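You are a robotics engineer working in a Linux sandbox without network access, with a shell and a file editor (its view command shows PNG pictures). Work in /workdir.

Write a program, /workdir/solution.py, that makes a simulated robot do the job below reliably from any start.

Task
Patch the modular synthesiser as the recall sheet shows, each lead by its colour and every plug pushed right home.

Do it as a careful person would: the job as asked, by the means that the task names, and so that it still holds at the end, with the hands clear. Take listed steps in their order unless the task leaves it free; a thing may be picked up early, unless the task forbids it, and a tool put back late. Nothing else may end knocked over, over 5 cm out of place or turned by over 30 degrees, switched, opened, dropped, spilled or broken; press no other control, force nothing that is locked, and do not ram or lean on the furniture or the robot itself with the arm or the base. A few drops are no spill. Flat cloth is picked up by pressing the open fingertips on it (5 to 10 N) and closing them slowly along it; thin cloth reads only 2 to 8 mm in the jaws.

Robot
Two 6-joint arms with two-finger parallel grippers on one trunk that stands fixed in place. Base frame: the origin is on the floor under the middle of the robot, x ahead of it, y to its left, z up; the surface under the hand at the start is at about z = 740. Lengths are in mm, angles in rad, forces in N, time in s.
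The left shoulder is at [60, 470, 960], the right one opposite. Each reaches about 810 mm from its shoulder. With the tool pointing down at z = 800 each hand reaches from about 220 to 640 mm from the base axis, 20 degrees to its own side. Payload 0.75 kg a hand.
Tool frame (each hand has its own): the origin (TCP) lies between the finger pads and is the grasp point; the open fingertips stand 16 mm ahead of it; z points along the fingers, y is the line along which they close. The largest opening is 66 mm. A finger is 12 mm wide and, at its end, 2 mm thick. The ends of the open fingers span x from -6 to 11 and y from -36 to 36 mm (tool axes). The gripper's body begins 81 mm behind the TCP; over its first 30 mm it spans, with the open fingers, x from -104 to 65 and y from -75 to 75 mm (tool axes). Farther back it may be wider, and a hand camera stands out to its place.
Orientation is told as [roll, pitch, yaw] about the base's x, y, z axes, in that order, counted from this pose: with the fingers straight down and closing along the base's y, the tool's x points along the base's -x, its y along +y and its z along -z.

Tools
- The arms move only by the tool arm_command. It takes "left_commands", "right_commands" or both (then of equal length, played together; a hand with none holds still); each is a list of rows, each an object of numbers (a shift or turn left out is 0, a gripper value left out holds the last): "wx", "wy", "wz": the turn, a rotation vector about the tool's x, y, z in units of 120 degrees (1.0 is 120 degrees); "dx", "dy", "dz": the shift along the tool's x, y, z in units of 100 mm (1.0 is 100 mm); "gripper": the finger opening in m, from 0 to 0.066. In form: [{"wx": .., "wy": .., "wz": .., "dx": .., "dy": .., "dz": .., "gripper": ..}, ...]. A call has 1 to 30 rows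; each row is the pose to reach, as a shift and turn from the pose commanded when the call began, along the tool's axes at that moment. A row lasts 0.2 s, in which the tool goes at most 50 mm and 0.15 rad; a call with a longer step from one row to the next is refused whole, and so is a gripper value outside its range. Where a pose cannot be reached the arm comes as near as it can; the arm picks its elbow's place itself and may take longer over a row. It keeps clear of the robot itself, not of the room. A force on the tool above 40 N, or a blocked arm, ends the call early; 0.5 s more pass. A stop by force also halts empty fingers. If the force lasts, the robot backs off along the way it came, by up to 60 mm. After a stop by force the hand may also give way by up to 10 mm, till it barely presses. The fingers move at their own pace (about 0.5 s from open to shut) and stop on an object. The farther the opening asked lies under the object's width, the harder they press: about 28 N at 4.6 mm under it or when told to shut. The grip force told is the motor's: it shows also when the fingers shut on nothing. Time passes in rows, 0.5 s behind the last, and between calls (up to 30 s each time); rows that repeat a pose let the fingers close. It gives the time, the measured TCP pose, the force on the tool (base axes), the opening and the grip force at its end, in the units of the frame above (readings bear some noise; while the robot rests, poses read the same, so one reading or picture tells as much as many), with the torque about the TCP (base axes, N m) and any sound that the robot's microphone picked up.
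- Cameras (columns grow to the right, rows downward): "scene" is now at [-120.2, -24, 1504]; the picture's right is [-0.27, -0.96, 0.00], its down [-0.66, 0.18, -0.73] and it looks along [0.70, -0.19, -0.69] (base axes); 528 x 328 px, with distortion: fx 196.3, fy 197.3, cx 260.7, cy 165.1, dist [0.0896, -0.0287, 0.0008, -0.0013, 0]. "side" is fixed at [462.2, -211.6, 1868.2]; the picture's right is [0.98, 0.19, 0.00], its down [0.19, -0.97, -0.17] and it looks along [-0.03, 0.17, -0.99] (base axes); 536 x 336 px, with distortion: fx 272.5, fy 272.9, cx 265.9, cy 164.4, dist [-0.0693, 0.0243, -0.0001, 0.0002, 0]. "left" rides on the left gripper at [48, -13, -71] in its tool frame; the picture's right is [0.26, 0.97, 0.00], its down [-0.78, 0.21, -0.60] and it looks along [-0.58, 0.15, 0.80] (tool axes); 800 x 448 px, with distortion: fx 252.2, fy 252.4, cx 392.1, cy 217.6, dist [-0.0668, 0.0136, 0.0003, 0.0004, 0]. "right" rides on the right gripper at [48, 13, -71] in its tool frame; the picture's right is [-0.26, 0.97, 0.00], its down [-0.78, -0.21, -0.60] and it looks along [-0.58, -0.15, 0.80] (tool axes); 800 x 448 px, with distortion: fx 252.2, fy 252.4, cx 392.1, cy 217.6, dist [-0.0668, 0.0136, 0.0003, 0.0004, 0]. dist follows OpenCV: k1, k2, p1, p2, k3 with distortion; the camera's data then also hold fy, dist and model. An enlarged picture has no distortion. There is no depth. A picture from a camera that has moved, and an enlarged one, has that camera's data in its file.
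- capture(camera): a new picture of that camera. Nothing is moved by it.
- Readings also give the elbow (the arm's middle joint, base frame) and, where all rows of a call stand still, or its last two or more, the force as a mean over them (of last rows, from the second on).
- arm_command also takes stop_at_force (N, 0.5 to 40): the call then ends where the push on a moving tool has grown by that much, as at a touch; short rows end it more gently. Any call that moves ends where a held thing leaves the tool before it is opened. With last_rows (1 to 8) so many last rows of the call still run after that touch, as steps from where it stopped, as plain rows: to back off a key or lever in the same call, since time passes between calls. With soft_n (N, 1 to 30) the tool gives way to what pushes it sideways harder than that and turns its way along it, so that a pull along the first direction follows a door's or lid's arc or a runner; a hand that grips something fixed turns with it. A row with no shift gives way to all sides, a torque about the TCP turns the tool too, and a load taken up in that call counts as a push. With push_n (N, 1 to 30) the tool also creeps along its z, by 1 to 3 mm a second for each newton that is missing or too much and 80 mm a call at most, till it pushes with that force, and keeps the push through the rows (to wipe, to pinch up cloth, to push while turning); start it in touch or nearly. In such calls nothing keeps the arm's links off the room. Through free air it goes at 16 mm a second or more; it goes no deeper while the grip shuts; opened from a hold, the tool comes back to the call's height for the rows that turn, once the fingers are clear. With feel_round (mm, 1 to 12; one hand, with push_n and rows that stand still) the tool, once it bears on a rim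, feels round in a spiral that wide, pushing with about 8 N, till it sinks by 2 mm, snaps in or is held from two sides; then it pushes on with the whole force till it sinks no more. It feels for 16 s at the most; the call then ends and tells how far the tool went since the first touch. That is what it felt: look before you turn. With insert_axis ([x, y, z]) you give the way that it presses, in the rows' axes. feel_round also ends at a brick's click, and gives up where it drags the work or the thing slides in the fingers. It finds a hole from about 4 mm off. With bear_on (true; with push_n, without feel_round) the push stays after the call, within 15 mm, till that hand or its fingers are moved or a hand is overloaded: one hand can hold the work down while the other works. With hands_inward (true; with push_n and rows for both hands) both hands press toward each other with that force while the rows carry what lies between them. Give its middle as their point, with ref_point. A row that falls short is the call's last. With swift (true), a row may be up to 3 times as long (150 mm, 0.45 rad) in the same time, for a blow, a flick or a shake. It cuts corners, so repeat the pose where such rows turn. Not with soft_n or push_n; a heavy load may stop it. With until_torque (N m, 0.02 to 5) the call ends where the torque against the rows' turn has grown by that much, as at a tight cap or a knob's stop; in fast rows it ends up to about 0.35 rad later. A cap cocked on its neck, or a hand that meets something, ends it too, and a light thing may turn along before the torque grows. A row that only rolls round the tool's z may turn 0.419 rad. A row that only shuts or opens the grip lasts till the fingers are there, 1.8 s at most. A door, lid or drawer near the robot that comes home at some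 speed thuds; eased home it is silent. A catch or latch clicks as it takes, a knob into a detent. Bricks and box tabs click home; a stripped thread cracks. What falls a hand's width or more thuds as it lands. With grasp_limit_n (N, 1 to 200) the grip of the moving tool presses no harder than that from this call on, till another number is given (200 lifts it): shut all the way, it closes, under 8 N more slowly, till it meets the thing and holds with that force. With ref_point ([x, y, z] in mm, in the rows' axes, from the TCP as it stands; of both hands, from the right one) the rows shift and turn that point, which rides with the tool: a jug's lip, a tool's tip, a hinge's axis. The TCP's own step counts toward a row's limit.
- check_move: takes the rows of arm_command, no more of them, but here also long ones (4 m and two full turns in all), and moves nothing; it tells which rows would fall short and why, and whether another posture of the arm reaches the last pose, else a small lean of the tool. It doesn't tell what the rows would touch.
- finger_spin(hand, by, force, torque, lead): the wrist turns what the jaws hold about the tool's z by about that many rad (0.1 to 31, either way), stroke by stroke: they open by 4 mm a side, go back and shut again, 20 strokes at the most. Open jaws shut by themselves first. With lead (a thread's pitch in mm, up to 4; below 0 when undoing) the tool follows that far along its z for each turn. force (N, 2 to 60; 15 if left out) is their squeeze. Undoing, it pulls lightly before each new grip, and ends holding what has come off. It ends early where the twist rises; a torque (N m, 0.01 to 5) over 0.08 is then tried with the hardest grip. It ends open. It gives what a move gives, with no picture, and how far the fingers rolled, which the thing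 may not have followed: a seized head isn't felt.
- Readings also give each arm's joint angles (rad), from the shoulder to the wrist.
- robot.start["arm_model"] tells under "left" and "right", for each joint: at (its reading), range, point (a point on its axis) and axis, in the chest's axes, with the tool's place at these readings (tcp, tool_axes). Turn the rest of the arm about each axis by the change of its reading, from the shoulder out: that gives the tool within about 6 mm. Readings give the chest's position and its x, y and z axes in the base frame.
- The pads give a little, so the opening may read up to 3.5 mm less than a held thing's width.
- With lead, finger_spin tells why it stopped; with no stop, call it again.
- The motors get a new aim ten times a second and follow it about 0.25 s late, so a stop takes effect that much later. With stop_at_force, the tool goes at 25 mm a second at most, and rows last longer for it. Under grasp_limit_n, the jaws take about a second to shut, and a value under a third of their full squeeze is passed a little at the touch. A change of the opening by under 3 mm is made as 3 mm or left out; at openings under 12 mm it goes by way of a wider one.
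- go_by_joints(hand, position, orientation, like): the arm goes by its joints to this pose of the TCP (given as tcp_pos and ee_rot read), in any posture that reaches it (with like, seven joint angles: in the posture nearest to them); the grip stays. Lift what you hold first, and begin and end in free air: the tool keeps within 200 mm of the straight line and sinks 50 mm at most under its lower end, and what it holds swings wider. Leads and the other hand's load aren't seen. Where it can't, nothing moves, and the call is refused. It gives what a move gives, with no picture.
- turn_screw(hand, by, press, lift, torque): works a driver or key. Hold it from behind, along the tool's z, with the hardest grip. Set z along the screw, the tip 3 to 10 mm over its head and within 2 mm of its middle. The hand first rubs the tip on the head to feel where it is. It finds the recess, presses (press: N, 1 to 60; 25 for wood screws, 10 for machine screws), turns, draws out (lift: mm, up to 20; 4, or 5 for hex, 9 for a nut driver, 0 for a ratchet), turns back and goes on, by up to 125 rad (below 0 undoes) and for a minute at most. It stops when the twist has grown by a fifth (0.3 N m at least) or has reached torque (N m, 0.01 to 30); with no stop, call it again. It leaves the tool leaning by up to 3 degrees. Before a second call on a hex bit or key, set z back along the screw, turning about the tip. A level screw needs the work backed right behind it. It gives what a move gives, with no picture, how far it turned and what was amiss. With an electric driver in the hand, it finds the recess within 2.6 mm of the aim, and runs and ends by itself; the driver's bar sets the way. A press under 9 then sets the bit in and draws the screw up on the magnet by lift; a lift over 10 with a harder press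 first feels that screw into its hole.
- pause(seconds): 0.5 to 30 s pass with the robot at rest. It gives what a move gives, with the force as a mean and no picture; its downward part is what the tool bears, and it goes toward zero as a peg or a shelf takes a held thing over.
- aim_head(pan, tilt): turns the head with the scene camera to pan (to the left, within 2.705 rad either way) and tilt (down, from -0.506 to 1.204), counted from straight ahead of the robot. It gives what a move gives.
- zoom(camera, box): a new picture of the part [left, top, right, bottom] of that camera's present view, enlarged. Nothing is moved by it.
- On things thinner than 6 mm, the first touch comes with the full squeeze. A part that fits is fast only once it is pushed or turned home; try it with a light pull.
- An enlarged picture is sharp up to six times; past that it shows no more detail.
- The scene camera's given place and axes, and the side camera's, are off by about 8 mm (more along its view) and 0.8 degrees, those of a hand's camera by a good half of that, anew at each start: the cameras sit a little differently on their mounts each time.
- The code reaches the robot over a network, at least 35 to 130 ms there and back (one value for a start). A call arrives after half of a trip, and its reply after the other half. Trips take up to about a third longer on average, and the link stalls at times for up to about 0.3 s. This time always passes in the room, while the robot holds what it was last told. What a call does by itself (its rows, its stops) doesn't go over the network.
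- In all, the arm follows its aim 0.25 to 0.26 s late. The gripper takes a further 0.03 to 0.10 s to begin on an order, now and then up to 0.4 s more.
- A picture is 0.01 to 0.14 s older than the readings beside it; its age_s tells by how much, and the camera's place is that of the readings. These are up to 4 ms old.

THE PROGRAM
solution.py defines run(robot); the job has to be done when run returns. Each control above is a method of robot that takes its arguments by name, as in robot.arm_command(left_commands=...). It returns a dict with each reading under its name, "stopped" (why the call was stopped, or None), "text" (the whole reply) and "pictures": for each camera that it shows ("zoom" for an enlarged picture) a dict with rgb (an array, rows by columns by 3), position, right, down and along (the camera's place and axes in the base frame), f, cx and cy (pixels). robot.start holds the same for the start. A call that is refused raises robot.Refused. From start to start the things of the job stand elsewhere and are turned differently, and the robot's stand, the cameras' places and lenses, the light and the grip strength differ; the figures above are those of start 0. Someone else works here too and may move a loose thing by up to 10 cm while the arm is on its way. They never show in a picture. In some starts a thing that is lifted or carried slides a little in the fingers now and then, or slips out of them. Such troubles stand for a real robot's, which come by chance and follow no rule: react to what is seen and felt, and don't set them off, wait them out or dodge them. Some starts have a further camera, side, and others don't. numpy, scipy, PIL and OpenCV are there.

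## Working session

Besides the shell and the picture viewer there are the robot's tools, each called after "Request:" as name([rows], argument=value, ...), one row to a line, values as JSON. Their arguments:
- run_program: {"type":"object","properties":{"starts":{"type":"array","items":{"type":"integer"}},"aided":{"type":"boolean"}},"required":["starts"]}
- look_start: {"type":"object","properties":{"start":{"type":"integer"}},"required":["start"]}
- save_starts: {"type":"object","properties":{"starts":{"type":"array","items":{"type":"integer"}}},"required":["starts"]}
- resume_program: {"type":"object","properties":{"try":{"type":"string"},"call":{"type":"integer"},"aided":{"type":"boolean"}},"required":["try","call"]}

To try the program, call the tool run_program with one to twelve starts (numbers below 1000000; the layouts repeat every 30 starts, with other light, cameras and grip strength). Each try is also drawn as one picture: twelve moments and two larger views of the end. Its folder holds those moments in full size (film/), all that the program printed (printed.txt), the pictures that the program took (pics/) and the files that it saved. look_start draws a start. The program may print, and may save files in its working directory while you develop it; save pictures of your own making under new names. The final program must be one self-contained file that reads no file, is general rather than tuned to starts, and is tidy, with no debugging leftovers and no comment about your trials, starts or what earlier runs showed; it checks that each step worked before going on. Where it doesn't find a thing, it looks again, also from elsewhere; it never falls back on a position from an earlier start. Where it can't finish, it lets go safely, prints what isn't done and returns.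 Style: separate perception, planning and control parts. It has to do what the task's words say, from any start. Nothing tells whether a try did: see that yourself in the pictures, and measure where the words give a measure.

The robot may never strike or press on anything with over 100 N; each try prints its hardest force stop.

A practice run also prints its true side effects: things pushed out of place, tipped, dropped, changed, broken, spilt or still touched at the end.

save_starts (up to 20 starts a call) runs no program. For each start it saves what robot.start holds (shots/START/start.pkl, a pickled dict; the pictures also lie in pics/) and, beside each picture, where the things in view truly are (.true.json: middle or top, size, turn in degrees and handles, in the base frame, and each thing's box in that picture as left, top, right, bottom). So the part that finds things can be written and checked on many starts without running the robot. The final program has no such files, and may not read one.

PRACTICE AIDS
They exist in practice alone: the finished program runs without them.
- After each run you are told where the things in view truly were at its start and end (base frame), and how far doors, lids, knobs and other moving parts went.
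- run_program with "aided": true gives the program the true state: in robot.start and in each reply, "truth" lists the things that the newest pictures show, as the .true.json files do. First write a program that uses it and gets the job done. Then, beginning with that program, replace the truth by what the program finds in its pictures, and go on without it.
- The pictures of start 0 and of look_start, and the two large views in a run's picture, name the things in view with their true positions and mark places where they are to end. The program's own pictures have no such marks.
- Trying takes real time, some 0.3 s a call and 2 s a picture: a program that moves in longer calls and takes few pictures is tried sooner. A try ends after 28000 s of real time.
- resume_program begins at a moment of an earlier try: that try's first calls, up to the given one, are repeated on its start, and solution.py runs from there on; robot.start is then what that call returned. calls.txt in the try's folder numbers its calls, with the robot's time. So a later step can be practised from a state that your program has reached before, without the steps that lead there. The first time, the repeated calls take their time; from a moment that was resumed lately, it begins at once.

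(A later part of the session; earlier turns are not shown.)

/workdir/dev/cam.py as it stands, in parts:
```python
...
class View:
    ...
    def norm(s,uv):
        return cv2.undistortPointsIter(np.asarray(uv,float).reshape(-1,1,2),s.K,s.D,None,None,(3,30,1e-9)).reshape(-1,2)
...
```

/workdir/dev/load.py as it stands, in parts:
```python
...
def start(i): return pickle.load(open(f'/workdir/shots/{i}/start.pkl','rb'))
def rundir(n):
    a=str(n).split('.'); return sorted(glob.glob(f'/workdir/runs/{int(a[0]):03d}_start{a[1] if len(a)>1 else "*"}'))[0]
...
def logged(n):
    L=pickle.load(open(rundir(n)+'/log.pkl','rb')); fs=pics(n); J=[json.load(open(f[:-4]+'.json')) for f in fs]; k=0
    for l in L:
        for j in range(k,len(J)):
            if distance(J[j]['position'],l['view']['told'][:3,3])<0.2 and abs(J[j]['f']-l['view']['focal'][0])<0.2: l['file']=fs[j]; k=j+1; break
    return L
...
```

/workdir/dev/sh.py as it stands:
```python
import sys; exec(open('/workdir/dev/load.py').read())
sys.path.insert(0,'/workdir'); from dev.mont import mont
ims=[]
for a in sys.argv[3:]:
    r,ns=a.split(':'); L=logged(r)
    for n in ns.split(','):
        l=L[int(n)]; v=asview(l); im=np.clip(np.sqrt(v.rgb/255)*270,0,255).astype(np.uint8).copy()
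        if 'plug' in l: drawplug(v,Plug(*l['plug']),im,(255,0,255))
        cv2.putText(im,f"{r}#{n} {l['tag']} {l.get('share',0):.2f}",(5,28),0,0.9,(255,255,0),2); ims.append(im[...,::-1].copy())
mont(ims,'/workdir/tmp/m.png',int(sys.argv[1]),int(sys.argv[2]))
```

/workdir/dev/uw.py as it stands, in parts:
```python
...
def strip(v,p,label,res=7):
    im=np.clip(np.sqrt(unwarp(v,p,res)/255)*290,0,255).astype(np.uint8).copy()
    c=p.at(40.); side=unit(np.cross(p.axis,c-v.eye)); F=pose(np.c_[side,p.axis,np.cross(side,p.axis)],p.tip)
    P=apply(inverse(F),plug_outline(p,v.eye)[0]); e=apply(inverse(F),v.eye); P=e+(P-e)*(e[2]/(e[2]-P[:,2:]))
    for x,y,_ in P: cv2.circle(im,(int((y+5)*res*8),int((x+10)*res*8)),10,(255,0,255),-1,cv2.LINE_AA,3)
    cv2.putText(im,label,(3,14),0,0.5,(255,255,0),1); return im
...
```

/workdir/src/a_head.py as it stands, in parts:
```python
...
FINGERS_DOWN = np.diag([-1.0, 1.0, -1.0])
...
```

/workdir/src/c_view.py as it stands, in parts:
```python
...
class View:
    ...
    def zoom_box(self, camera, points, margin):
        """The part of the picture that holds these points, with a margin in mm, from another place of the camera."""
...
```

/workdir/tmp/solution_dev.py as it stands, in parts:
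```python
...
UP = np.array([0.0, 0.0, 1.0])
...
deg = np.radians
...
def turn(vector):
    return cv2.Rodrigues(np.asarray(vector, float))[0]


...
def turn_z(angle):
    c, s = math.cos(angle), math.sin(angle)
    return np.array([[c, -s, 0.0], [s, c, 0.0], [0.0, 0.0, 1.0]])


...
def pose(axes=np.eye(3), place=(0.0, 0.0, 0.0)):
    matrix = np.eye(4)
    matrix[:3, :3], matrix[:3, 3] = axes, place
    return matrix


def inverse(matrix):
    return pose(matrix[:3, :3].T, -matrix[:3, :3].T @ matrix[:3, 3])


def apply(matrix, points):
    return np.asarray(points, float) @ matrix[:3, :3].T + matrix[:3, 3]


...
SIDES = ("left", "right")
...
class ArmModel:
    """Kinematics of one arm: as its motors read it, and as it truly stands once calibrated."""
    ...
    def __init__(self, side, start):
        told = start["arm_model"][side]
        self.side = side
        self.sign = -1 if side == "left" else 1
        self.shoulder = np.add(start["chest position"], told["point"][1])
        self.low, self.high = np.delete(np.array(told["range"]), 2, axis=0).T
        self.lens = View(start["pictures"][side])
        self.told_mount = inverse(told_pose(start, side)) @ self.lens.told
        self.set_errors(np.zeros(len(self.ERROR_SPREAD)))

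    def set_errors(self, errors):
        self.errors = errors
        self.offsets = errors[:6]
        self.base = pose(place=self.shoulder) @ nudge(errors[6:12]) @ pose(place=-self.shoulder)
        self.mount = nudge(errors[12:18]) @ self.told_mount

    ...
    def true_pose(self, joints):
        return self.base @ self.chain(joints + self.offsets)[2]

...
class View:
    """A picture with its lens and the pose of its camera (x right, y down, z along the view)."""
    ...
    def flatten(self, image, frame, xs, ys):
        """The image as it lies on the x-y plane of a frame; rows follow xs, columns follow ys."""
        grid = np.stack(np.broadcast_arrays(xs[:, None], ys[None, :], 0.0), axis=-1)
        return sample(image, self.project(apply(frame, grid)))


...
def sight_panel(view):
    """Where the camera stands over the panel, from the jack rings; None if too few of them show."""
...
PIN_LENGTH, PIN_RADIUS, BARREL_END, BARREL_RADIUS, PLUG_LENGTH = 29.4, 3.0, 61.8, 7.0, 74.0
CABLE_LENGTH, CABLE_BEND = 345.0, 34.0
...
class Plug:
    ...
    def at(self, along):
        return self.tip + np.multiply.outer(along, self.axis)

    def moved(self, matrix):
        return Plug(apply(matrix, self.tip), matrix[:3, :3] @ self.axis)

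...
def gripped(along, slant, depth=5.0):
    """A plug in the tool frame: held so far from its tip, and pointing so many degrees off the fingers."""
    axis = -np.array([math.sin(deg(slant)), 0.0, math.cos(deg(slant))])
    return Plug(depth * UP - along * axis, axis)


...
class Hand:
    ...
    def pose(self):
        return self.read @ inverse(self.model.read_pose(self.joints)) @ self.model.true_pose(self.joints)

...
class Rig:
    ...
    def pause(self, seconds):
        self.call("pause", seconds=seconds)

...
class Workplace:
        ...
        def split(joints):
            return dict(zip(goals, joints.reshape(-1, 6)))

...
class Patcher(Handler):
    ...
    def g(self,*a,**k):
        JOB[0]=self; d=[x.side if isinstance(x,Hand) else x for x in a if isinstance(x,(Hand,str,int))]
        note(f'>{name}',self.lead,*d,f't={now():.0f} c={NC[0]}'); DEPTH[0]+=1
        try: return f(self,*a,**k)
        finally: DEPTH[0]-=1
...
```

View /workdir/tmp/m1.png

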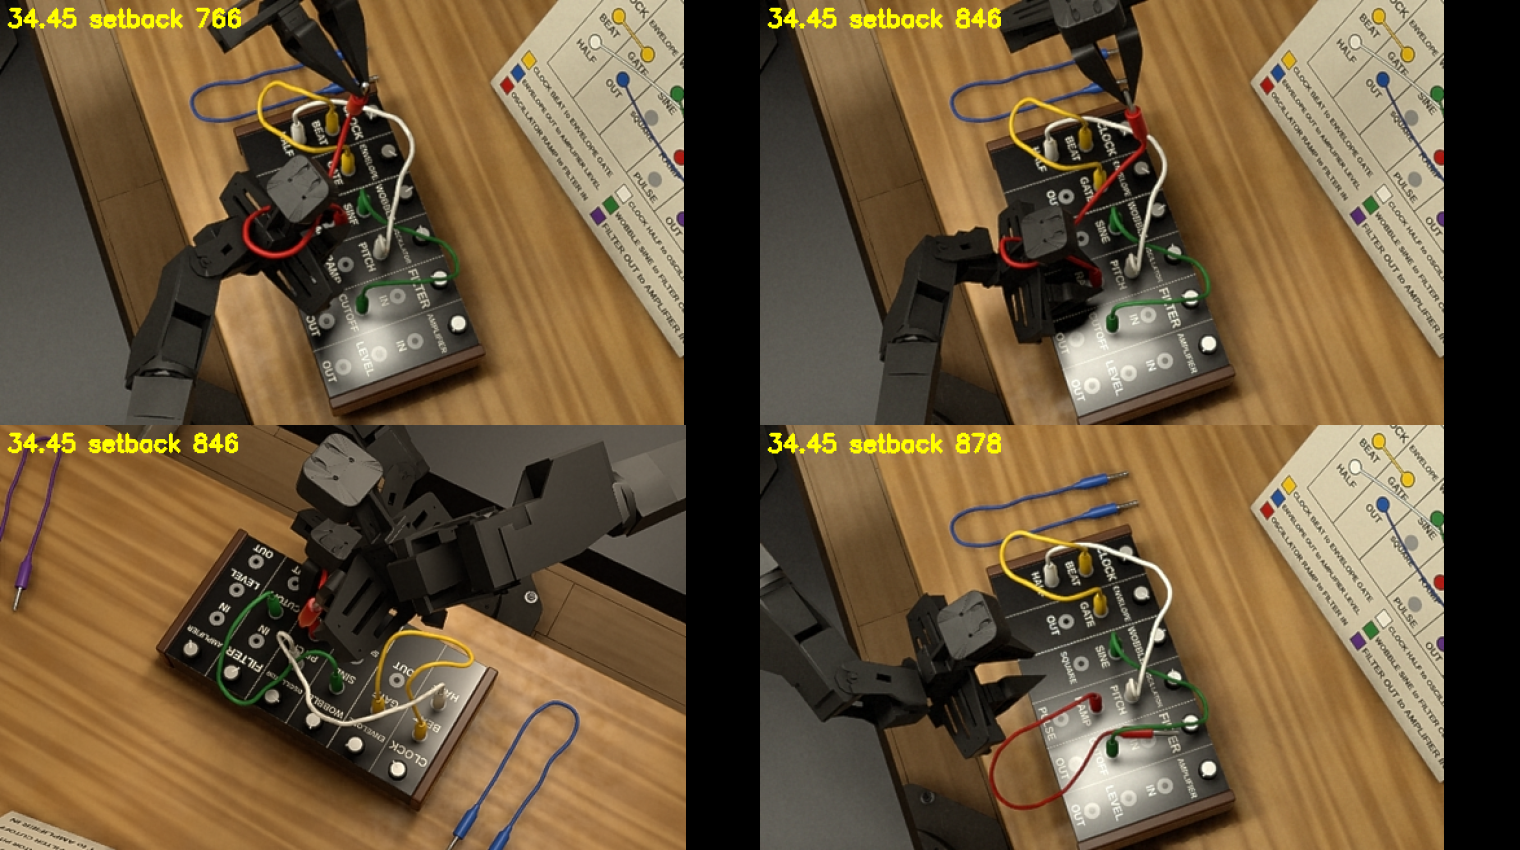

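```bash
cd /workdir && cat > dev/rel.py <<'E'
# relative path of the holder's plug end in the inserter's plug frame, on the way to a first insertion
exec(open("dev/load.py").read()); import re
for r in sys.argv[1:]:
    d=rundir(r); C={c[0]:c for c in pickle.load(open(d+'/calls.pkl','rb'))}; st=start(int(r.split('.')[1])%30)
    M={s:ArmModel(s,st) for s in SIDES}; cal=pickle.load(open(d+'/cal.pkl','rb'))
    for s in M: M[s].set_errors(cal['err'][s])
    held={}; side=None; prev=''
    for l in open(d+'/printed.txt'):
        l=l.strip()
        if l.startswith('grip#'): side=l.split()[1]
        if l.startswith('holds at'): w=l.split(); held[side]=gripped(float(w[2]),float(w[4]))
        if l.startswith('>insert') and prev in('>take',):
            _,col,ins,jack,t,c=l.split(); c=int(c[2:])+1; oth=[s for s in SIDES if s!=ins][0]; out=[]
            while C[c][1]=='arm_command' and 'left_commands' in C[c][2] and 'right_commands' in C[c][2]:
                rows={s:C[c][2][s+'_commands'] for s in SIDES}
                for k in range(len(rows['left'])):
                    P={}
                    for s in SIDES:
                        q=rows[s][k]; aim=C[c][4][s][0]; T=M[s].true_pose(aim)@pose(turn(np.array([q['wx'],q['wy'],q['wz']])*deg(120)),np.array([q['dx'],q['dy'],q['dz']])*100); P[s]=T
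                    a=held[ins]; b=held[oth].moved(inverse(P[ins])@P[oth]); e=b.at(PLUG_LENGTH)-a.at(PLUG_LENGTH); f=np.cross(a.axis,[0,1,0])
                    up=P[ins][:3,:3].T@UP
                    out.append((e@f,e[1],e@a.axis,CABLE_LENGTH-np.linalg.norm(e),np.degrees(up@f)))
                c+=1
            out=np.array(out); print(r,col,ins,' '.join('(%d,%d|s%d|g%d)'%(o[0],o[1],o[3],o[4]) for o in out[np.linspace(0,len(out)-1,7).astype(int)[1:]]))
        if l.startswith('>'): prev=l.split()[0]
E
python3 dev/rel.py 34.45 34.44 34.46 34.41 2>&1 | cut -c1-170
```

```text
34.45 green left (9,15|s43|g2) (5,37|s94|g2) (-15,53|s144|g2) (-49,63|s184|g2) (-95,64|s202|g1) (-130,59|s193|g0)
34.45 yellow left (-15,2|s15|g-2) (-12,0|s56|g0) (-32,-4|s104|g1) (-57,-6|s136|g1) (-108,-11|s170|g1) (-128,-13|s173|g0)
34.45 white left (-62,3|s154|g2) (-81,-48|s219|g5) (-68,-128|s199|g11) (20,-146|s196|g10) (73,-107|s208|g4) (62,-117|s193|g0)
34.45 red right (17,-92|s142|g-5) (28,-193|s147|g-12) (-24,-177|s165|g-8) (-70,-51|s225|g0) (-51,43|s210|g3) (-30,64|s194|g-1)
34.45 purple left (-77,-191|s131|g32) (51,-155|s132|g8) (84,3|s142|g-13) (2,132|s180|g-26) (-48,108|s214|g-8) (-80,-36|s256|g0)
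34.45 blue left (-81,-2|s235|g4) (-155,-152|s126|g14) (-114,-119|s165|g26) (-113,-130|s139|g20) (-58,-119|s177|g4) (-24,-136|s143|g0)
34.44 yellow left (15,-72|s68|g3) (36,19|s151|g18) (26,-30|s126|g35) (65,-150|s42|g37) (72,-191|s95|g15) (95,-191|s127|g0)
34.44 green left (19,-15|s33|g1) (34,-30|s67|g0) (42,-55|s117|g0) (38,-74|s148|g0) (28,-94|s174|g-1) (21,-105|s184|g-2)
34.44 white left (-1,-64|s112|g1) (10,-129|s178|g3) (64,-109|s156|g22) (99,-76|s132|g23) (52,-76|s156|g9) (8,-124|s166|g0)
34.44 red right (-29,-57|s85|g2) (-98,-82|s144|g0) (-80,-112|s121|g6) (-85,-98|s104|g11) (-51,3|s163|g6) (-6,59|s178|g1)
34.44 blue left (-44,-1|s196|g-6) (-81,-63|s239|g-7) (-81,-8|s263|g8) (-143,34|s196|g17) (-89,-70|s207|g13) (-43,-120|s175|g0)
34.44 purple left (58,-29|s62|g3) (92,-79|s125|g10) (20,-49|s162|g18) (-79,-72|s130|g22) (-131,-145|s111|g16) (-76,-128|s190|g-1)
34.46 yellow right (11,-27|s28|g1) (11,-60|s63|g2) (-4,-70|s85|g4) (-50,-46|s126|g4) (-81,0|s158|g1) (-92,28|s171|g-1)
34.46 green left (-2,-35|s87|g4) (-39,-52|s147|g12) (0,-76|s123|g31) (39,-54|s122|g28) (13,-94|s172|g12) (20,-144|s193|g-2)
34.46 white left (-174,-5|s121|g-5) (-200,-48|s130|g-4) (-150,-6|s165|g8) (-133,-1|s147|g22) (-91,-138|s140|g13) (-3,-204|s137|g-1)
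34.46 red right (-77,-9|s36|g-1) (-127,21|s66|g-3) (-58,53|s95|g2) (1,84|s127|g5) (23,139|s153|g1) (37,158|s151|g0)
34.46 purple right (-25,-4|s37|g-4) (-26,-6|s102|g-3) (-44,-1|s167|g-2) (-67,5|s202|g-2) (-115,23|s212|g-1) (-136,30|s200|g-1)
34.46 blue right (-12,-24|s42|g2) (-41,-40|s99|g2) (-95,-85|s125|g2) (-155,-108|s119|g1) (-127,18|s167|g0) (-105,65|s173|g-1)
34.41 green left (-14,21|s46|g0) (-35,26|s99|g0) (-65,12|s146|g0) (-95,-22|s181|g0) (-115,-76|s187|g-1) (-117,-97|s182|g-1)
34.41 white left (-42,-165|s168|g19) (-50,122|s154|g0) (-115,150|s151|g-1) (-205,36|s130|g7) (-109,-169|s131|g22) (-20,-94|s192|g0)
34.41 red right (-8,-12|s69|g2) (-19,7|s106|g12) (6,17|s79|g23) (2,45|s84|g19) (-18,73|s131|g7) (-29,90|s168|g-1)
34.41 yellow left (-27,-58|s60|g-1) (-40,-150|s93|g1) (-52,-166|s92|g9) (-87,-85|s142|g21) (-65,-31|s212|g10) (-64,-33|s230|g-1)
34.41 blue left (-53,-61|s234|g26) (-37,92|s203|g15) (-7,90|s183|g8) (4,106|s106|g7) (-72,-8|s158|g8) (-61,-198|s130|g0)
34.41 purple left (-183,-104|s129|g33) (-163,94|s122|g43) (-209,45|s113|g32) (-219,-79|s89|g9) (-140,-80|s157|g-3) (-108,-33|s217|g-2)
```

```bash
cd /workdir && grep -v '^\s*$' runs/034_start42/printed.txt | sed 's/^ *//' | grep -n "^>patch_lead\|^setback\|STOPPED\|HEARD\|^>pick\|^>lift" | head -42 | cut -c1-125; python3 - <<'E'
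exec(open("dev/load.py").read())
L=logged('34.42')
print([(i,l['side'],round(l['t'])) for i,l in enumerate(L) if l['tag']=='survey'][:14])
E
```

```text
7:>patch_lead yellow t=89 c=51
9:>pick yellow left t=92 c=52
19:>lift yellow left t=106 c=65
36:setback: the right hand got a poor grip on the yellow plug
52:setback: the right hand got a poor grip on the yellow plug
68:setback: the right hand got a poor grip on the yellow plug
84:setback: the right hand got a poor grip on the yellow plug
100:setback: the right hand got a poor grip on the yellow plug
182:>patch_lead green t=420 c=282
184:>pick green right t=423 c=283
193:setback: the right hand got a poor grip on the green plug
199:>patch_lead white t=459 c=317
201:>pick white right t=459 c=317
210:setback: the right hand got a poor grip on the white plug
216:>patch_lead green t=497 c=352
218:>pick green right t=497 c=352
229:>lift green right t=513 c=366
231:STOPPED stopped in row 11 (right hand): the arm was blocked; the commanded pose is now the measure
232:setback: a free move was cut short (stopped in row 11 (right hand): the arm was blocked; the commanded pose is now the me
240:STOPPED stopped in row 9 (right hand): the arm was blocked; the commanded pose is now the measured
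241:setback: a free move was cut short (stopped in row 9 (right hand): the arm was blocked; the commanded pose is now the mea
249:STOPPED stopped in row 9 (right hand): the arm was blocked; the commanded pose is now the measured
250:setback: a free move was cut short (stopped in row 9 (right hand): the arm was blocked; the commanded pose is now the mea
259:STOPPED stopped in row 9 (right hand): the arm was blocked; the commanded pose is now the measured
260:setback: a free move was cut short (stopped in row 9 (right hand): the arm was blocked; the commanded pose is now the mea
268:STOPPED stopped in row 10 (right hand): the arm was blocked; the commanded pose is now the measure
269:setback: a free move was cut short (stopped in row 10 (right hand): the arm was blocked; the commanded pose is now the me
278:STOPPED stopped in row 9 (right hand): the arm was blocked; the commanded pose is now the measured
279:setback: a free move was cut short (stopped in row 9 (right hand): the arm was blocked; the commanded pose is now the mea
286:STOPPED stopped in row 11 (right hand): the arm was blocked; the commanded pose is now the measure
287:setback: a free move was cut short (stopped in row 11 (right hand): the arm was blocked; the commanded pose is now the me
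292:>patch_lead green t=557 c=419
294:>pick green right t=557 c=419
296:setback: no posture was found to pick up the green lead
306:>patch_lead green t=620 c=465
308:>pick green left t=624 c=466
310:setback: no posture was found to pick up the green lead
320:>patch_lead green t=682 c=509
322:>pick green right t=682 c=509
327:STOPPED stopped in row 3 (right hand): the force on the tool passed its limit at 43 N (the reading
328:setback: the right hand was stopped (stopped in row 3 (right hand): the force on the tool passed its limit at 43 N (the r
338:>patch_lead green t=766 c=565
[(14, 'left', 78), (15, 'left', 81), (16, 'right', 86), (17, 'right', 89), (93, 'left', 417), (94, 'left', 420), (103, 'left', 448), (104, 'left', 451), (105, 'right', 456), (106, 'right', 459), (115, 'left', 486), (116, 'left', 489), (117, 'right', 494), (118, 'right', 497)]
```

```bash
cd /workdir && python3 - <<'E'
import pickle
C=pickle.load(open('/workdir/runs/034_start42/calls.pkl','rb'))
for c in C:
    if 362<=c[0]<=380 and c[1]=='arm_command':
        t=c[3].split('\n'); print(c[0],{k:(v if not isinstance(v,list) else len(v)) for k,v in c[2].items()}, [l[:100] for l in t if l.startswith(('right_tcp','right_contact','right_finger','right_joint','stopped','heard'))]); 
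        if c[0]==367: print([ {k:round(v,2) for k,v in r.items()} for r in c[2]['right_commands']][::3], c[4]['right'])
E
python3 dev/sh.py 3 520 34.42:117,118,119,122,123,124
```

```text
362 {'right_commands': 3} ['right_tcp_pos: [596.8, -146.4, 759.4]', 'right_contact_force: [-5.3, -3.2, 4.0]', 'right_finger_gap: 28.0', 'right_joint angles: [0.59, 1.075, 0.0, 0.838, -0.178, 0.976, 0.937]']
363 {'right_commands': 2} ['right_tcp_pos: [597.3, -146.7, 758.9]', 'right_contact_force: [-4.5, -1.7, 2.9]', 'right_finger_gap: 12.2', 'right_joint angles: [0.588, 1.075, 0.0, 0.836, -0.176, 0.974, 0.935]']
365 {'right_commands': 9} ['right_tcp_pos: [584.4, -142.1, 842.9]', 'right_contact_force: [-5.8, 1.7, -7.8]', 'right_finger_gap: 12.2', 'right_joint angles: [0.604, 0.956, 0.0, 0.775, -0.147, 1.199, 0.892]']
367 {'right_commands': 17} ['right_tcp_pos: [526.7, -154.2, 912.3]', 'right_contact_force: [-2.1, -2.3, -1.8]', 'right_finger_gap: 12.2', 'right_joint angles: [0.88, 0.85, 0.0, 0.993, -0.923, 1.471, 1.445]', 'stopped in row 11 (right hand): the arm was blocked; the commanded pose is now the measured one']
[{'wx': 0.01, 'wy': -0.0, 'wz': -0.0, 'dx': 0.02, 'dy': -0.01, 'dz': -0.01}, {'wx': 0.08, 'wy': -0.06, 'wz': -0.0, 'dx': 0.13, 'dy': -0.09, 'dz': -0.23}, {'wx': 0.17, 'wy': -0.19, 'wz': 0.02, 'dx': 0.19, 'dy': -0.18, 'dz': -0.81}, {'wx': 0.21, 'wy': -0.37, 'wz': 0.05, 'dx': 0.22, 'dy': -0.15, 'dz': -1.6}, {'wx': 0.19, 'wy': -0.52, 'wz': 0.08, 'dx': 0.33, 'dy': -0.05, 'dz': -2.31}, {'wx': 0.17, 'wy': -0.57, 'wz': 0.1, 'dx': 0.4, 'dy': -0.0, 'dz': -2.6}] (array([ 0.60054503,  0.91962146,  0.75975049, -0.143     ,  1.199     ,
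        0.888     ]), array([ 0.604,  0.956,  0.775, -0.147,  1.199,  0.892]))
373 {'right_commands': 25} ['right_tcp_pos: [520.9, -85.9, 925.1]', 'right_contact_force: [1.0, 0.6, -1.7]', 'right_finger_gap: 12.2', 'right_joint angles: [0.967, 0.827, 0.0, 1.014, -1.004, 1.279, 1.445]', 'stopped in row 9 (right hand): the arm was blocked; the commanded pose is now the measured one']
379 {'right_commands': 22} ['right_tcp_pos: [530.1, -40.9, 931.8]', 'right_contact_force: [0.7, 1.4, -0.3]', 'right_finger_gap: 12.2', 'right_joint angles: [0.97, 0.817, 0.0, 0.997, -0.983, 1.073, 1.292]', 'stopped in row 9 (right hand): the arm was blocked; the commanded pose is now the measured one']
```

View /workdir/tmp/m.png

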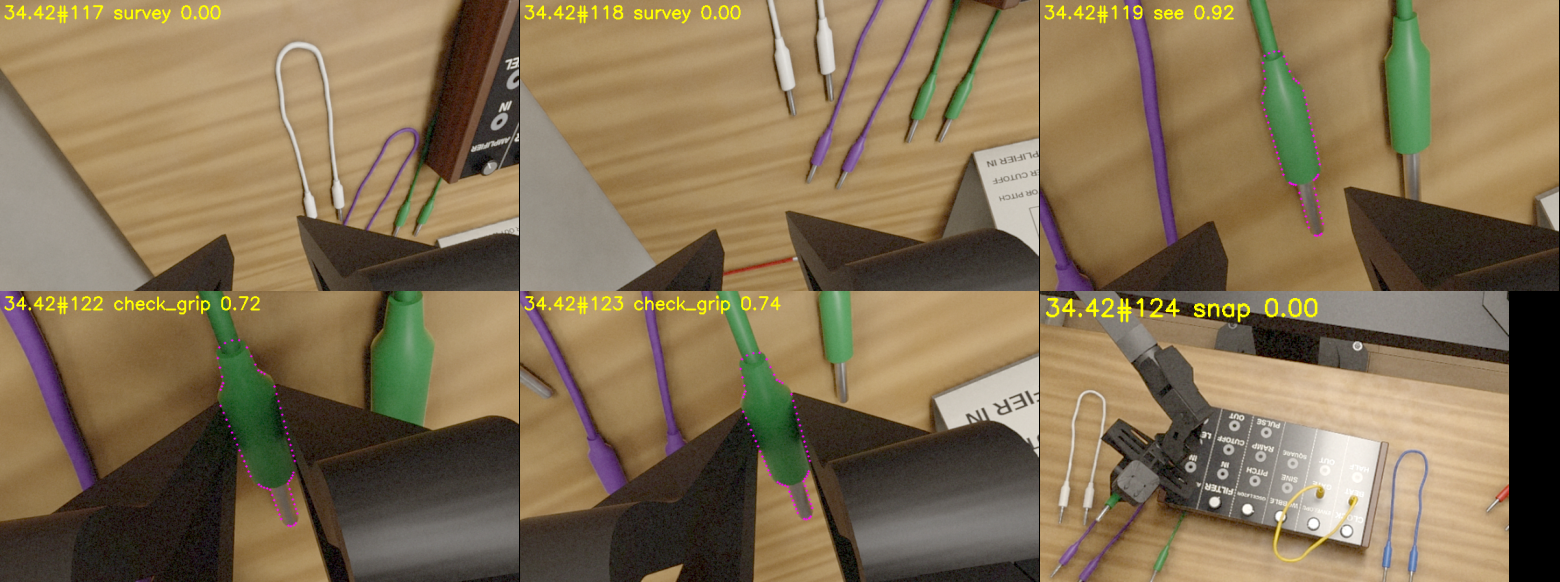

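```bash
cd /workdir && python3 - <<'E'
import json,glob,numpy as np,cv2
for i in range(30):
    T={}
    for f in glob.glob(f'shots/{i}/pics/*.true.json'):
        d=json.load(open(f))
        for t in (d if isinstance(d,list) else d['things']): T.setdefault(t['name'],t)
    if i==0: print({k:v for k,v in T.items() if 'lead' not in k and 'plug' not in k})
    S=[t for k,t in T.items() if 'synth' in k or 'modular' in k]
    if not S: print(i,'nosynth',list(T)); continue
E
grep -m2 "^ *panel \[" runs/034_start4[1-6]/printed.txt; cat dev/pan0.py | head -20
```

```text
{}
0 nosynth ['yellow patch lead', 'yellow patch plug', 'white patch lead', 'white patch plug', 'blue patch lead', 'blue patch plug', 'green patch lead', 'green patch plug', 'red patch lead', 'red patch plug', 'purple patch lead']
1 nosynth ['yellow patch lead', 'yellow patch plug', 'white patch lead', 'white patch plug', 'blue patch lead', 'blue patch plug', 'green patch lead', 'green patch plug', 'red patch lead', 'red patch plug', 'purple patch lead']
2 nosynth ['yellow patch lead', 'yellow patch plug', 'white patch lead', 'white patch plug', 'blue patch lead', 'blue patch plug', 'green patch lead', 'green patch plug', 'red patch lead', 'red patch plug', 'purple patch lead']
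3 nosynth ['yellow patch lead', 'yellow patch plug', 'white patch lead', 'white patch plug', 'blue patch lead', 'blue patch plug', 'green patch lead', 'green patch plug', 'red patch lead', 'red patch plug', 'purple patch lead']
4 nosynth ['yellow patch lead', 'yellow patch plug', 'white patch lead', 'white patch plug', 'blue patch lead', 'blue patch plug', 'green patch lead', 'green patch plug', 'red patch lead', 'red patch plug', 'purple patch lead']
5 nosynth ['yellow patch lead', 'yellow patch plug', 'white patch lead', 'white patch plug', 'blue patch lead', 'blue patch plug', 'green patch lead', 'green patch plug', 'red patch lead', 'red patch plug', 'purple patch lead']
6 nosynth ['yellow patch lead', 'yellow patch plug', 'white patch lead', 'white patch plug', 'blue patch lead', 'blue patch plug', 'green patch lead', 'green patch plug', 'red patch lead', 'red patch plug', 'purple patch lead']
7 nosynth ['yellow patch lead', 'yellow patch plug', 'white patch lead', 'white patch plug', 'blue patch lead', 'blue patch plug', 'green patch lead', 'green patch plug', 'red patch lead', 'red patch plug', 'purple patch lead']
8 nosynth ['yellow patch lead', 'yellow patch plug', 'white patch lead', 'white patch plug', 'blue patch lead', 'blue patch plug', 'green patch lead', 'green patch plug', 'red patch lead', 'red patch plug', 'purple patch lead']
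9 nosynth ['yellow patch lead', 'yellow patch plug', 'white patch lead', 'white patch plug', 'blue patch lead', 'blue patch plug', 'green patch lead', 'green patch plug', 'red patch lead', 'red patch plug', 'purple patch lead']
10 nosynth ['yellow patch lead', 'yellow patch plug', 'white patch lead', 'white patch plug', 'blue patch lead', 'blue patch plug', 'green patch lead', 'green patch plug', 'red patch lead', 'red patch plug', 'purple patch lead']
11 nosynth ['yellow patch lead', 'yellow patch plug', 'white patch lead', 'white patch plug', 'blue patch lead', 'blue patch plug', 'green patch lead', 'green patch plug', 'red patch lead', 'red patch plug', 'purple patch lead']
12 nosynth ['yellow patch lead', 'yellow patch plug', 'white patch lead', 'white patch plug', 'blue patch lead', 'blue patch plug', 'green patch lead', 'green patch plug', 'red patch lead', 'red patch plug', 'purple patch lead']
13 nosynth ['yellow patch lead', 'yellow patch plug', 'white patch lead', 'white patch plug', 'blue patch lead', 'blue patch plug', 'green patch lead', 'green patch plug', 'red patch lead', 'red patch plug', 'purple patch lead']
14 nosynth ['yellow patch lead', 'yellow patch plug', 'white patch lead', 'white patch plug', 'blue patch lead', 'blue patch plug', 'green patch lead', 'green patch plug', 'red patch lead', 'red patch plug', 'purple patch lead']
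15 nosynth ['yellow patch lead', 'yellow patch plug', 'white patch lead', 'white patch plug', 'blue patch lead', 'blue patch plug', 'green patch lead', 'green patch plug', 'red patch lead', 'red patch plug', 'purple patch lead']
16 nosynth ['yellow patch lead', 'yellow patch plug', 'white patch lead', 'white patch plug', 'blue patch lead', 'blue patch plug', 'green patch lead', 'green patch plug', 'red patch lead', 'red patch plug', 'purple patch lead']
17 nosynth ['yellow patch lead', 'yellow patch plug', 'white patch lead', 'white patch plug', 'blue patch lead', 'blue patch plug', 'green patch lead', 'green patch plug', 'red patch lead', 'red patch plug', 'purple patch lead']
18 nosynth ['yellow patch lead', 'yellow patch plug', 'white patch lead', 'white patch plug', 'blue patch lead', 'blue patch plug', 'green patch lead', 'green patch plug', 'red patch lead', 'red patch plug', 'purple patch lead']
19 nosynth ['yellow patch lead', 'yellow patch plug', 'white patch lead', 'white patch plug', 'blue patch lead', 'blue patch plug', 'green patch lead', 'green patch plug', 'red patch lead', 'red patch plug', 'purple patch lead']
20 nosynth ['yellow patch lead', 'yellow patch plug', 'white patch lead', 'white patch plug', 'blue patch lead', 'blue patch plug', 'green patch lead', 'green patch plug', 'red patch lead', 'red patch plug', 'purple patch lead']
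21 nosynth ['yellow patch lead', 'yellow patch plug', 'white patch lead', 'white patch plug', 'blue patch lead', 'blue patch plug', 'green patch lead', 'green patch plug', 'red patch lead', 'red patch plug', 'purple patch lead']
22 nosynth ['yellow patch lead', 'yellow patch plug', 'white patch lead', 'white patch plug', 'blue patch lead', 'blue patch plug', 'green patch lead', 'green patch plug', 'red patch lead', 'red patch plug', 'purple patch lead']
23 nosynth ['yellow patch lead', 'yellow patch plug', 'white patch lead', 'white patch plug', 'blue patch lead', 'blue patch plug', 'green patch lead', 'green patch plug', 'red patch lead', 'red patch plug', 'purple patch lead']
24 nosynth ['yellow patch lead', 'yellow patch plug', 'white patch lead', 'white patch plug', 'blue patch lead', 'blue patch plug', 'green patch lead', 'green patch plug', 'red patch lead', 'red patch plug', 'purple patch lead']
25 nosynth ['yellow patch lead', 'yellow patch plug', 'white patch lead', 'white patch plug', 'blue patch lead', 'blue patch plug', 'green patch lead', 'green patch plug', 'red patch lead', 'red patch plug', 'purple patch lead']
26 nosynth ['yellow patch lead', 'yellow patch plug', 'white patch lead', 'white patch plug', 'blue patch lead', 'blue patch plug', 'green patch lead', 'green patch plug', 'red patch lead', 'red patch plug', 'purple patch lead']
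27 nosynth ['yellow patch lead', 'yellow patch plug', 'white patch lead', 'white patch plug', 'blue patch lead', 'blue patch plug', 'green patch lead', 'green patch plug', 'red patch lead', 'red patch plug', 'purple patch lead']
28 nosynth ['yellow patch lead', 'yellow patch plug', 'white patch lead', 'white patch plug', 'blue patch lead', 'blue patch plug', 'green patch lead', 'green patch plug', 'red patch lead', 'red patch plug', 'purple patch lead']
29 nosynth ['yellow patch lead', 'yellow patch plug', 'white patch lead', 'white patch plug', 'blue patch lead', 'blue patch plug', 'green patch lead', 'green patch plug', 'red patch lead', 'red patch plug', 'purple patch lead']
runs/034_start41/printed.txt:  panel [379.8 -57.  800. ] 1.3449873366104779 1.0729701646730252
runs/034_start42/printed.txt:  panel [420.2  57.3 800. ] -3.9292900352241866 0.5397704585096957
runs/034_start43/printed.txt:  panel [423.    8.3 800. ] -8.996543191538247 0.5998372673662489
runs/034_start44/printed.txt:  panel [420.3  50.5 800. ] -3.3553213057102367 1.1682978050213595
runs/034_start45/printed.txt:  panel [435.5  67.9 800. ] -0.6767683961296627 0.32624275662194285
runs/034_start46/printed.txt:  panel [329.1  14.2 800. ] -1.969645816059819 0.4466519539674304
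exec(open('dev/kin.py').read());exec(open('dev/cam.py').read())
from scipy.optimize import least_squares
from scipy import ndimage as ndi
CP,RP=56.,43.
def jacks(cp=CP,rp=RP): return np.array([[(1-r)*rp,(2.5-c)*cp,0] for c in range(6) for r in range(3) if r<2 or c>2])
def ring_t(res):
    n=int(12/res); y,x=np.mgrid[-n:n+1,-n:n+1]*res; r=np.hypot(x,y)
    return (np.clip((r-3.9)/res+.5,0,1)*np.clip((9.-r)/res+.5,0,1)).astype(np.float32)
def rings(v,T,res=0.7,thr=0.6,half=(170,260)):
    R,p=T; nx,ny=int(2*half[0]/res),int(2*half[1]/res); org=p-R[:,0]*half[0]-R[:,1]*half[1]
    o=v.ortho(org,R[:,0]*res,R[:,1]*res,nx,ny); g=cv2.cvtColor(o,cv2.COLOR_RGB2GRAY).astype(np.float32)
    t=ring_t(res); n=len(t)//2; m=cv2.matchTemplate(g,t,cv2.TM_CCOEFF_NORMED)
    sd=np.sqrt(np.maximum(cv2.blur(g*g,t.shape)-cv2.blur(g,t.shape)**2,0))[n:-n,n:-n]; m[sd<4]=0
    ys,xs=np.nonzero((m==ndi.maximum_filter(m,15))&(m>thr)); out=[]
    for y,x in zip(ys,xs):
        if 0<y<m.shape[0]-1 and 0<x<m.shape[1]-1:
            dx=(m[y,x+1]-m[y,x-1])/(2*(2*m[y,x]-m[y,x+1]-m[y,x-1])+1e-9);dy=(m[y+1,x]-m[y-1,x])/(2*(2*m[y,x]-m[y+1,x]-m[y-1,x])+1e-9)
            out.append([(x+dx+n)*res-half[0],(y+dy+n)*res-half[1],m[y,x]])
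    return np.array(out).reshape(-1,3),o
def locate(v,T,J=None,rad=45):
```

```bash
cd /workdir && python3 - <<'E'
exec(open("dev/load.py").read())
tiles=[]
for i in range(30):
    s=start(i); cam='side' if 'side' in s['pictures'] else 'scene'
    v=View(s['pictures'][cam]); im=v.flatten(v.rgb,pose(place=[0,0,743.]),np.arange(760,150,-3.),np.arange(560,-620,-3.)); im=im/np.percentile(im,90)*0.8
    im=np.clip(np.sqrt(im)*255,0,255).astype(np.uint8)[...,::-1].copy()
    for f in glob.glob(f'shots/{i}/pics/*.true.json'):
        d=json.load(open(f))
        for t in (d if isinstance(d,list) else d['things']):
            if 'lead' in t['name'] and 'green' in t['name'] or 'blue' in t['name'] and 'lead' in t['name']:
                c=np.array(t['corners']); cv2.polylines(im,[np.c_[(560-c[:,1])/3,(760-c[:,0])/3].astype(np.int32)],True,(255,255,0),1)
    cv2.putText(im,f'{i}{cam[1]}',(5,22),0,0.8,(0,0,255),2); tiles.append(im)
cv2.imwrite('tmp/m.png',np.vstack([np.hstack(tiles[r*5:r*5+5]) for r in range(6)]))
E
```

```text
(no output)
```

View /workdir/tmp/m.png

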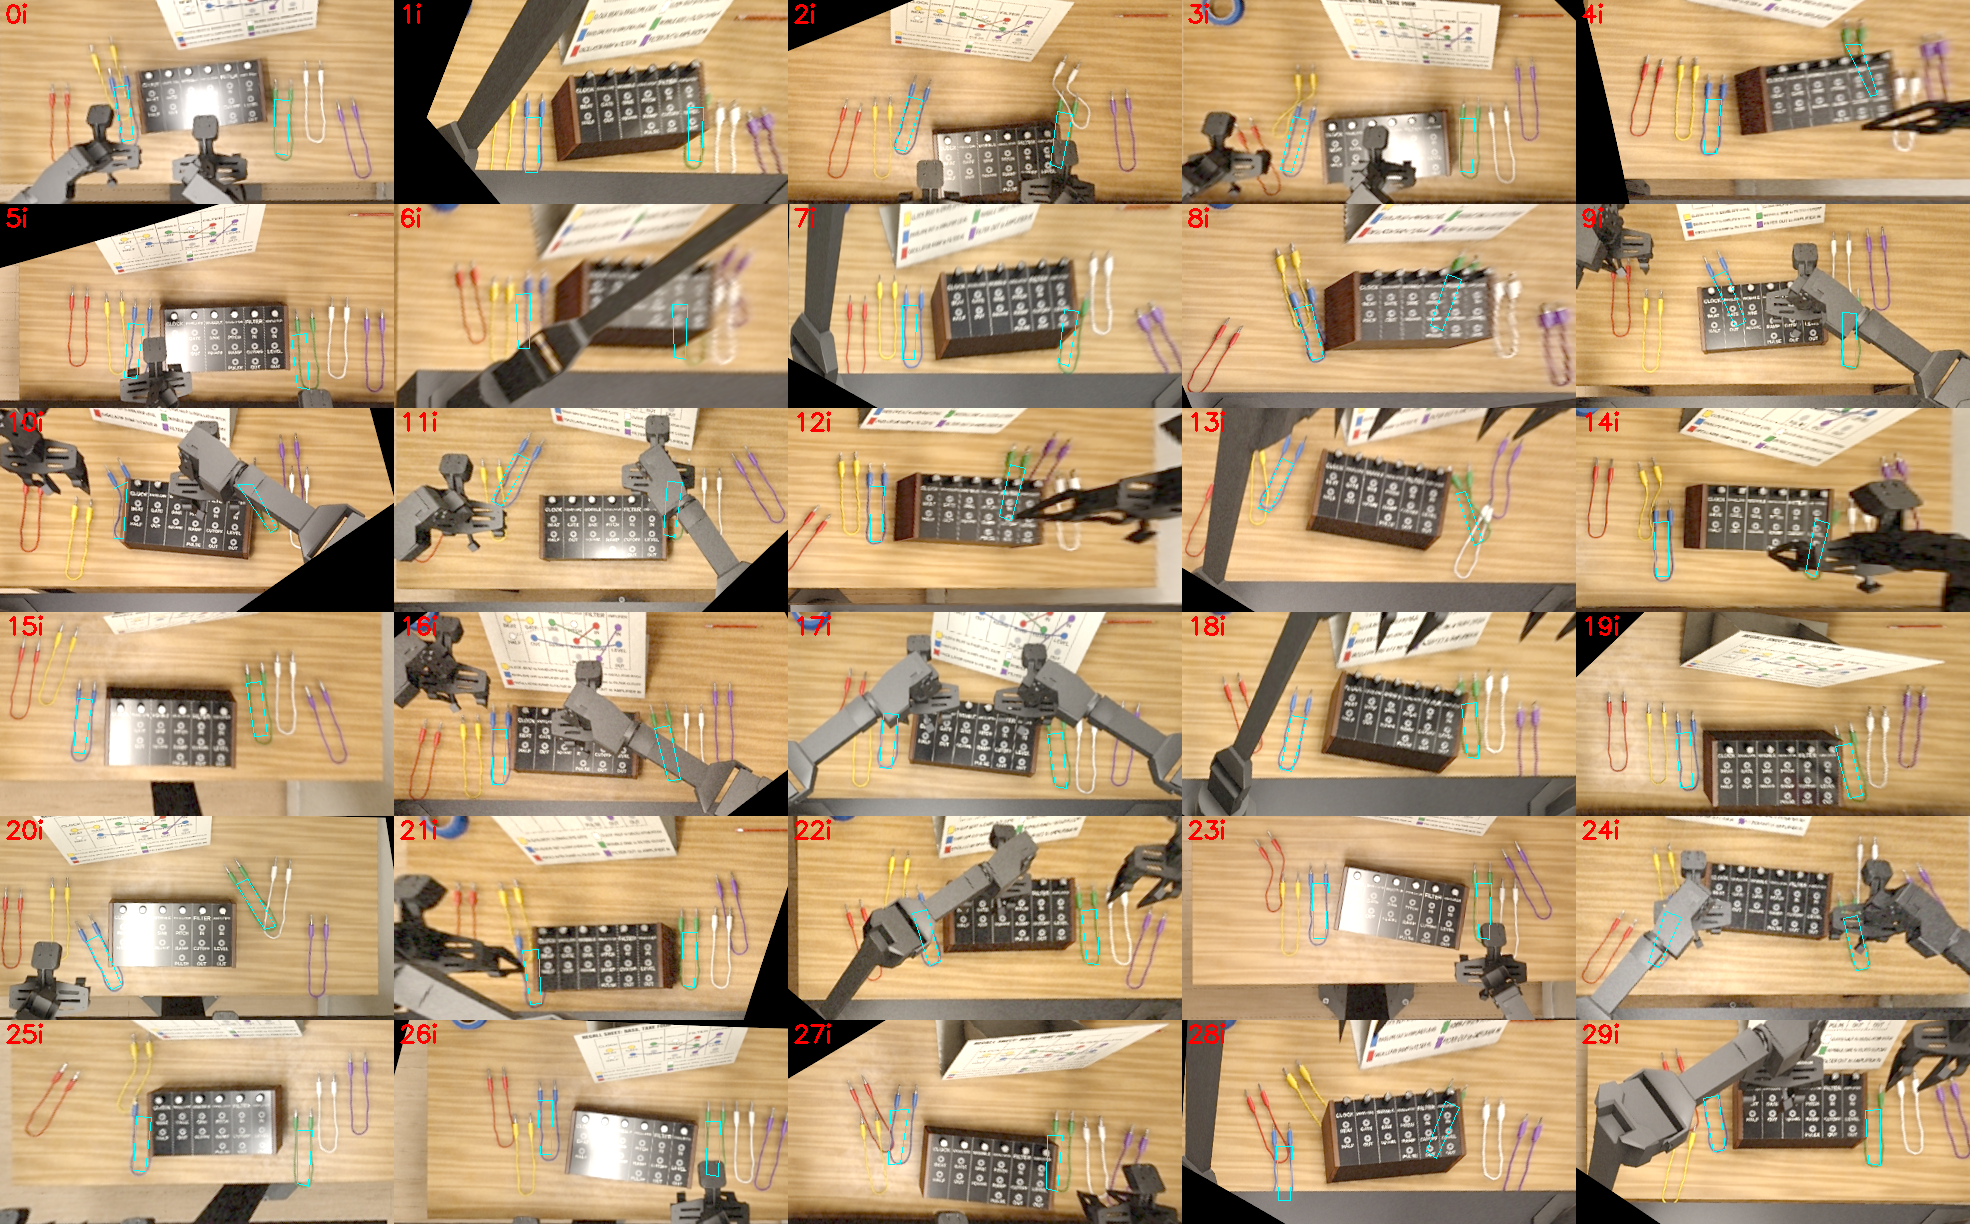

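```bash
cd /workdir && cat > dev/overlap.py <<'E'
exec(open("dev/load.py").read())
known={}
for f in glob.glob('runs/0[23]*/cal.pkl'):
    known[int(f.split('start')[1].split('/')[0])%30]=pickle.load(open(f,'rb'))['P'] if 0 else None
import re
for f in sorted(glob.glob('runs/0[23]*/printed.txt')):
    m=re.search(r'panel \[([^\]]*)\] (\S+)',open(f).read())
    if m: known[int(f.split('start')[1].split('/')[0])%30]=pose(turn_z(deg(float(m[2]))),list(map(float,m[1].split())))
for i in range(30):
    s=start(i); P=known.get(i); src='run'
    if P is None:
        for cam in ('side','scene','left','right'):
            if cam in s['pictures']:
                v=View(s['pictures'][cam]); g=sight_panel(v)
                if g: F=v.camera@inverse(g.camera_on_panel); P=pose(turn_z(math.atan2(F[1,0],F[0,0])),F[:3,3]); src=cam; break
    if P is None: print(i,'?'); continue
    T={}
    for f in glob.glob(f'shots/{i}/pics/*.true.json'):
        d=json.load(open(f))
        for t in (d if isinstance(d,list) else d['things']):
            if 'lead' in t['name']: T[t['name'][0]]=t
    out=[]
    for c,t in T.items():
        q=apply(inverse(P),np.array(t['corners'],float)); pts=np.vstack([np.linspace(q[k],q[(k+1)%4],30) for k in range(4)])
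        depth=np.minimum(np.minimum(pts[:,0]+70,108-pts[:,0]),181-np.abs(pts[:,1])).max()
        if depth>-8: out.append(f'{c}:{depth:.0f}')
    print(i,src,P[:3,3].round(),*out)
E
python3 dev/overlap.py | tr '\n' '|'
```

```text
0 run [458. -52. 800.]|1 run [371. -99. 800.]|2 run [285. -55. 800.] g:10|3 run [315. -55. 800.]|4 run [ 445. -104.  800.] g:-2|5 run [341. -82. 800.]|6 left [424. -47. 790.]|7 run [388. -43. 800.]|8 side [389. -34. 808.] b:5 g:29|9 side [395.   1. 794.] b:88|10 side [393.  -9. 795.] g:9|11 run [380. -57. 800.]|12 run [420.  57. 800.] g:52|13 run [423.   8. 800.]|14 run [420.  50. 800.]|15 run [436.  68. 800.]|16 run [329.  14. 800.]|17 side [353.   8. 805.]|18 side [375. -45. 798.]|19 side [297.   1. 801.]|20 side [402.  46. 804.] b:-2|21 side [307. -95. 803.]|22 side [422. -83. 801.]|23 side [479. -88. 804.]|24 side [474.   2. 795.]|25 side [ 452. -105.  800.]|26 side [ 370. -149.  796.]|27 side [321. -16. 806.]|28 side [358. -47. 797.] y:30 g:54|29 side [442. -88. 804.]|
```

```bash
cd /workdir && for r in runs/*_start38 runs/*_start9 runs/*_start32; do echo $r $(grep -c . $r/printed.txt) $(grep -h "^ *>lift \(green\|blue\)\|STOPPED\|^END\|FAILED" $r/printed.txt | cut -c1-60 | head -6 | tr -s ' ' | tr '\n' '|'); done | tail -8
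cat > dev/raw.py <<'E'

def told(r, side="right"):
    return pose(Rotation.from_euler("xyz", r[f"{side}_ee_rot"]).as_matrix() @ FINGERS_DOWN, r[f"{side}_tcp_pos"])
def step(robot, r, d, side="right", n=5, **k):
    l = told(r, side)[:3, :3].T @ np.array(d, float) / 100
    r = robot.arm_command(**{side + "_commands": [dict(dx=l[0]*(i+1)/n, dy=l[1]*(i+1)/n, dz=l[2]*(i+1)/n) for i in range(n)]}, **k)
    print(d, r[side + "_tcp_pos"], r[side + "_contact_force"], r[side + "_finger_gap"], (r["stopped"] or "")[:60])
    return r
def shot(robot, pts, cams=("side", "scene")):
    for cam in cams:
        try:
            v = View(next(iter(robot.capture(camera=cam)["pictures"].values())))
            robot.zoom(camera=cam, box=v.zoom_box(v.camera, np.array(pts, float), 40.0))
        except Exception as e: print(cam, e)
E
cat src/a_head.py src/c_view.py dev/raw.py > solution.py; cat >> solution.py <<'E'
def run(robot):
    r = robot.pause(seconds=0.5); A=[[380,-50,740],[640,-400,740]]
    shot(robot, A, ("side",))
    r = step(robot, r, [0, 0, 25])
    for k in range(10):
        r = step(robot, r, [-3, -30, 2])
        if k % 2: shot(robot, A, ("side",))
E
```

```text
runs/018_start32 1
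runs/026_start32 236 STOPPED stopped in row 9 (right hand): the arm was block|FAILED 416.7 Setback('ENVELOPE GATE does not show where it s|
runs/027_start32 21
runs/028_start32 720 STOPPED right hand out of reach, approached as far as th| STOPPED right hand out of reach, approached as far as th| STOPPED right hand out of reach, approached as far as th| STOPPED right hand out of reach, approached as far as th| STOPPED left hand out of reach, approached as far as the| >lift green right t=527 c=361|
runs/030_start32 50
runs/031_start32 15
runs/032_start32 26
runs/033_start32 6
```

Request:
resume_program(try="034_start42", call=364)

```text
start 42: the program ran to its end; ended at 529 s after 24 calls; force stops 0; side effects: modular green lead b is still touched; picture: runs/037_start42/film.png
truly, at the start (base frame, mm): yellow patch lead middle [468.0, 372.0, 743.0]; yellow patch plug middle [592.0, 402.0, 747.0], turned 94.0 degrees; yellow patch plug middle [595.0, 357.0, 747.0], turned 94.0 degrees; white patch lead middle [416.0, -291.0, 743.0]; white patch plug middle [540.0, -260.0, 747.0], turned 94.0 degrees; white patch plug middle [543.0, -305.0, 747.0], turned 94.0 degrees; blue patch lead middle [433.0, 293.0, 743.0]; blue patch plug middle [559.0, 316.0, 747.0], turned 90.0 degrees; blue patch plug middle [559.0, 271.0, 747.0], turned 90.0 degrees; green patch lead middle [498.0, -108.0, 743.0]; green patch plug middle [626.0, -116.0, 747.0], turned 76.0 degrees; green patch plug middle [615.0, -160.0, 747.0], turned 76.0 degrees; red patch lead middle [328.0, 550.0, 743.0]; red patch plug middle [441.0, 491.0, 747.0], turned 52.0 degrees; red patch plug middle [414.0, 455.0, 747.0], turned 52.0 degrees; purple patch lead middle [539.0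, -200.0, 743.0]
truly, at the end (base frame, mm): yellow patch lead middle [522.0, 132.0, 867.0]; yellow patch plug middle [468.0, 139.0, 808.0], turned -90.0 degrees; yellow patch plug middle [472.0, 195.0, 808.0], turned -112.0 degrees; white patch lead middle [416.0, -291.0, 743.0]; white patch plug middle [540.0, -260.0, 747.0], turned 94.0 degrees; white patch plug middle [544.0, -303.0, 747.0], turned 94.0 degrees; blue patch lead middle [433.0, 293.0, 743.0]; blue patch plug middle [559.0, 316.0, 747.0], turned 90.0 degrees; blue patch plug middle [559.0, 271.0, 747.0], turned 90.0 degrees; green patch lead middle [511.0, -183.0, 753.0]; green patch plug middle [625.0, -116.0, 747.0], turned 76.0 degrees; green patch plug middle [560.0, -347.0, 774.0], turned 77.0 degrees; red patch lead middle [328.0, 550.0, 743.0]; red patch plug middle [441.0, 491.0, 747.0], turned 52.0 degrees; red patch plug middle [414.0, 455.0, 747.0], turned 52.0 degrees; purple patch lead middle [540.0, -212.0, 743.0]
[0, 0, 25] [596.0, -151.7, 764.3] [3.4, 1.9, -1.8] 12.2 
[-3, -30, 2] [589.4, -174.9, 767.0] [3.3, 3.7, -1.9] 12.2 
[-3, -30, 2] [579.2, -196.1, 768.0] [1.9, 5.8, -2.6] 12.2 
[-3, -30, 2] [572.0, -216.1, 770.0] [0.6, 7.0, -3.0] 12.2 
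[-3, -30, 2] [567.3, -239.1, 771.7] [-1.1, 8.7, -3.2] 12.2 
[-3, -30, 2] [564.5, -266.1, 775.8] [-0.3, 9.4, -2.9] 12.2 
[-3, -30, 2] [561.4, -292.7, 778.9] [-0.2, 10.7, -2.3] 12.2 
[-3, -30, 2] [558.5, -320.6, 781.8] [-0.6, 12.0, -3.3] 12.2 
[-3, -30, 2] [555.6, -343.7, 785.4] [0.6, 12.5, -3.7] 12.2 
[-3, -30, 2] [548.6, -349.6, 786.5] [1.2, 19.7, -4.4] 12.2 
[-3, -30, 2] [544.3, -343.5, 787.0] [-1.7, 1.3, -0.2] 12.2 stopped in row 3 (right hand): the arm was blocked; the comm
```

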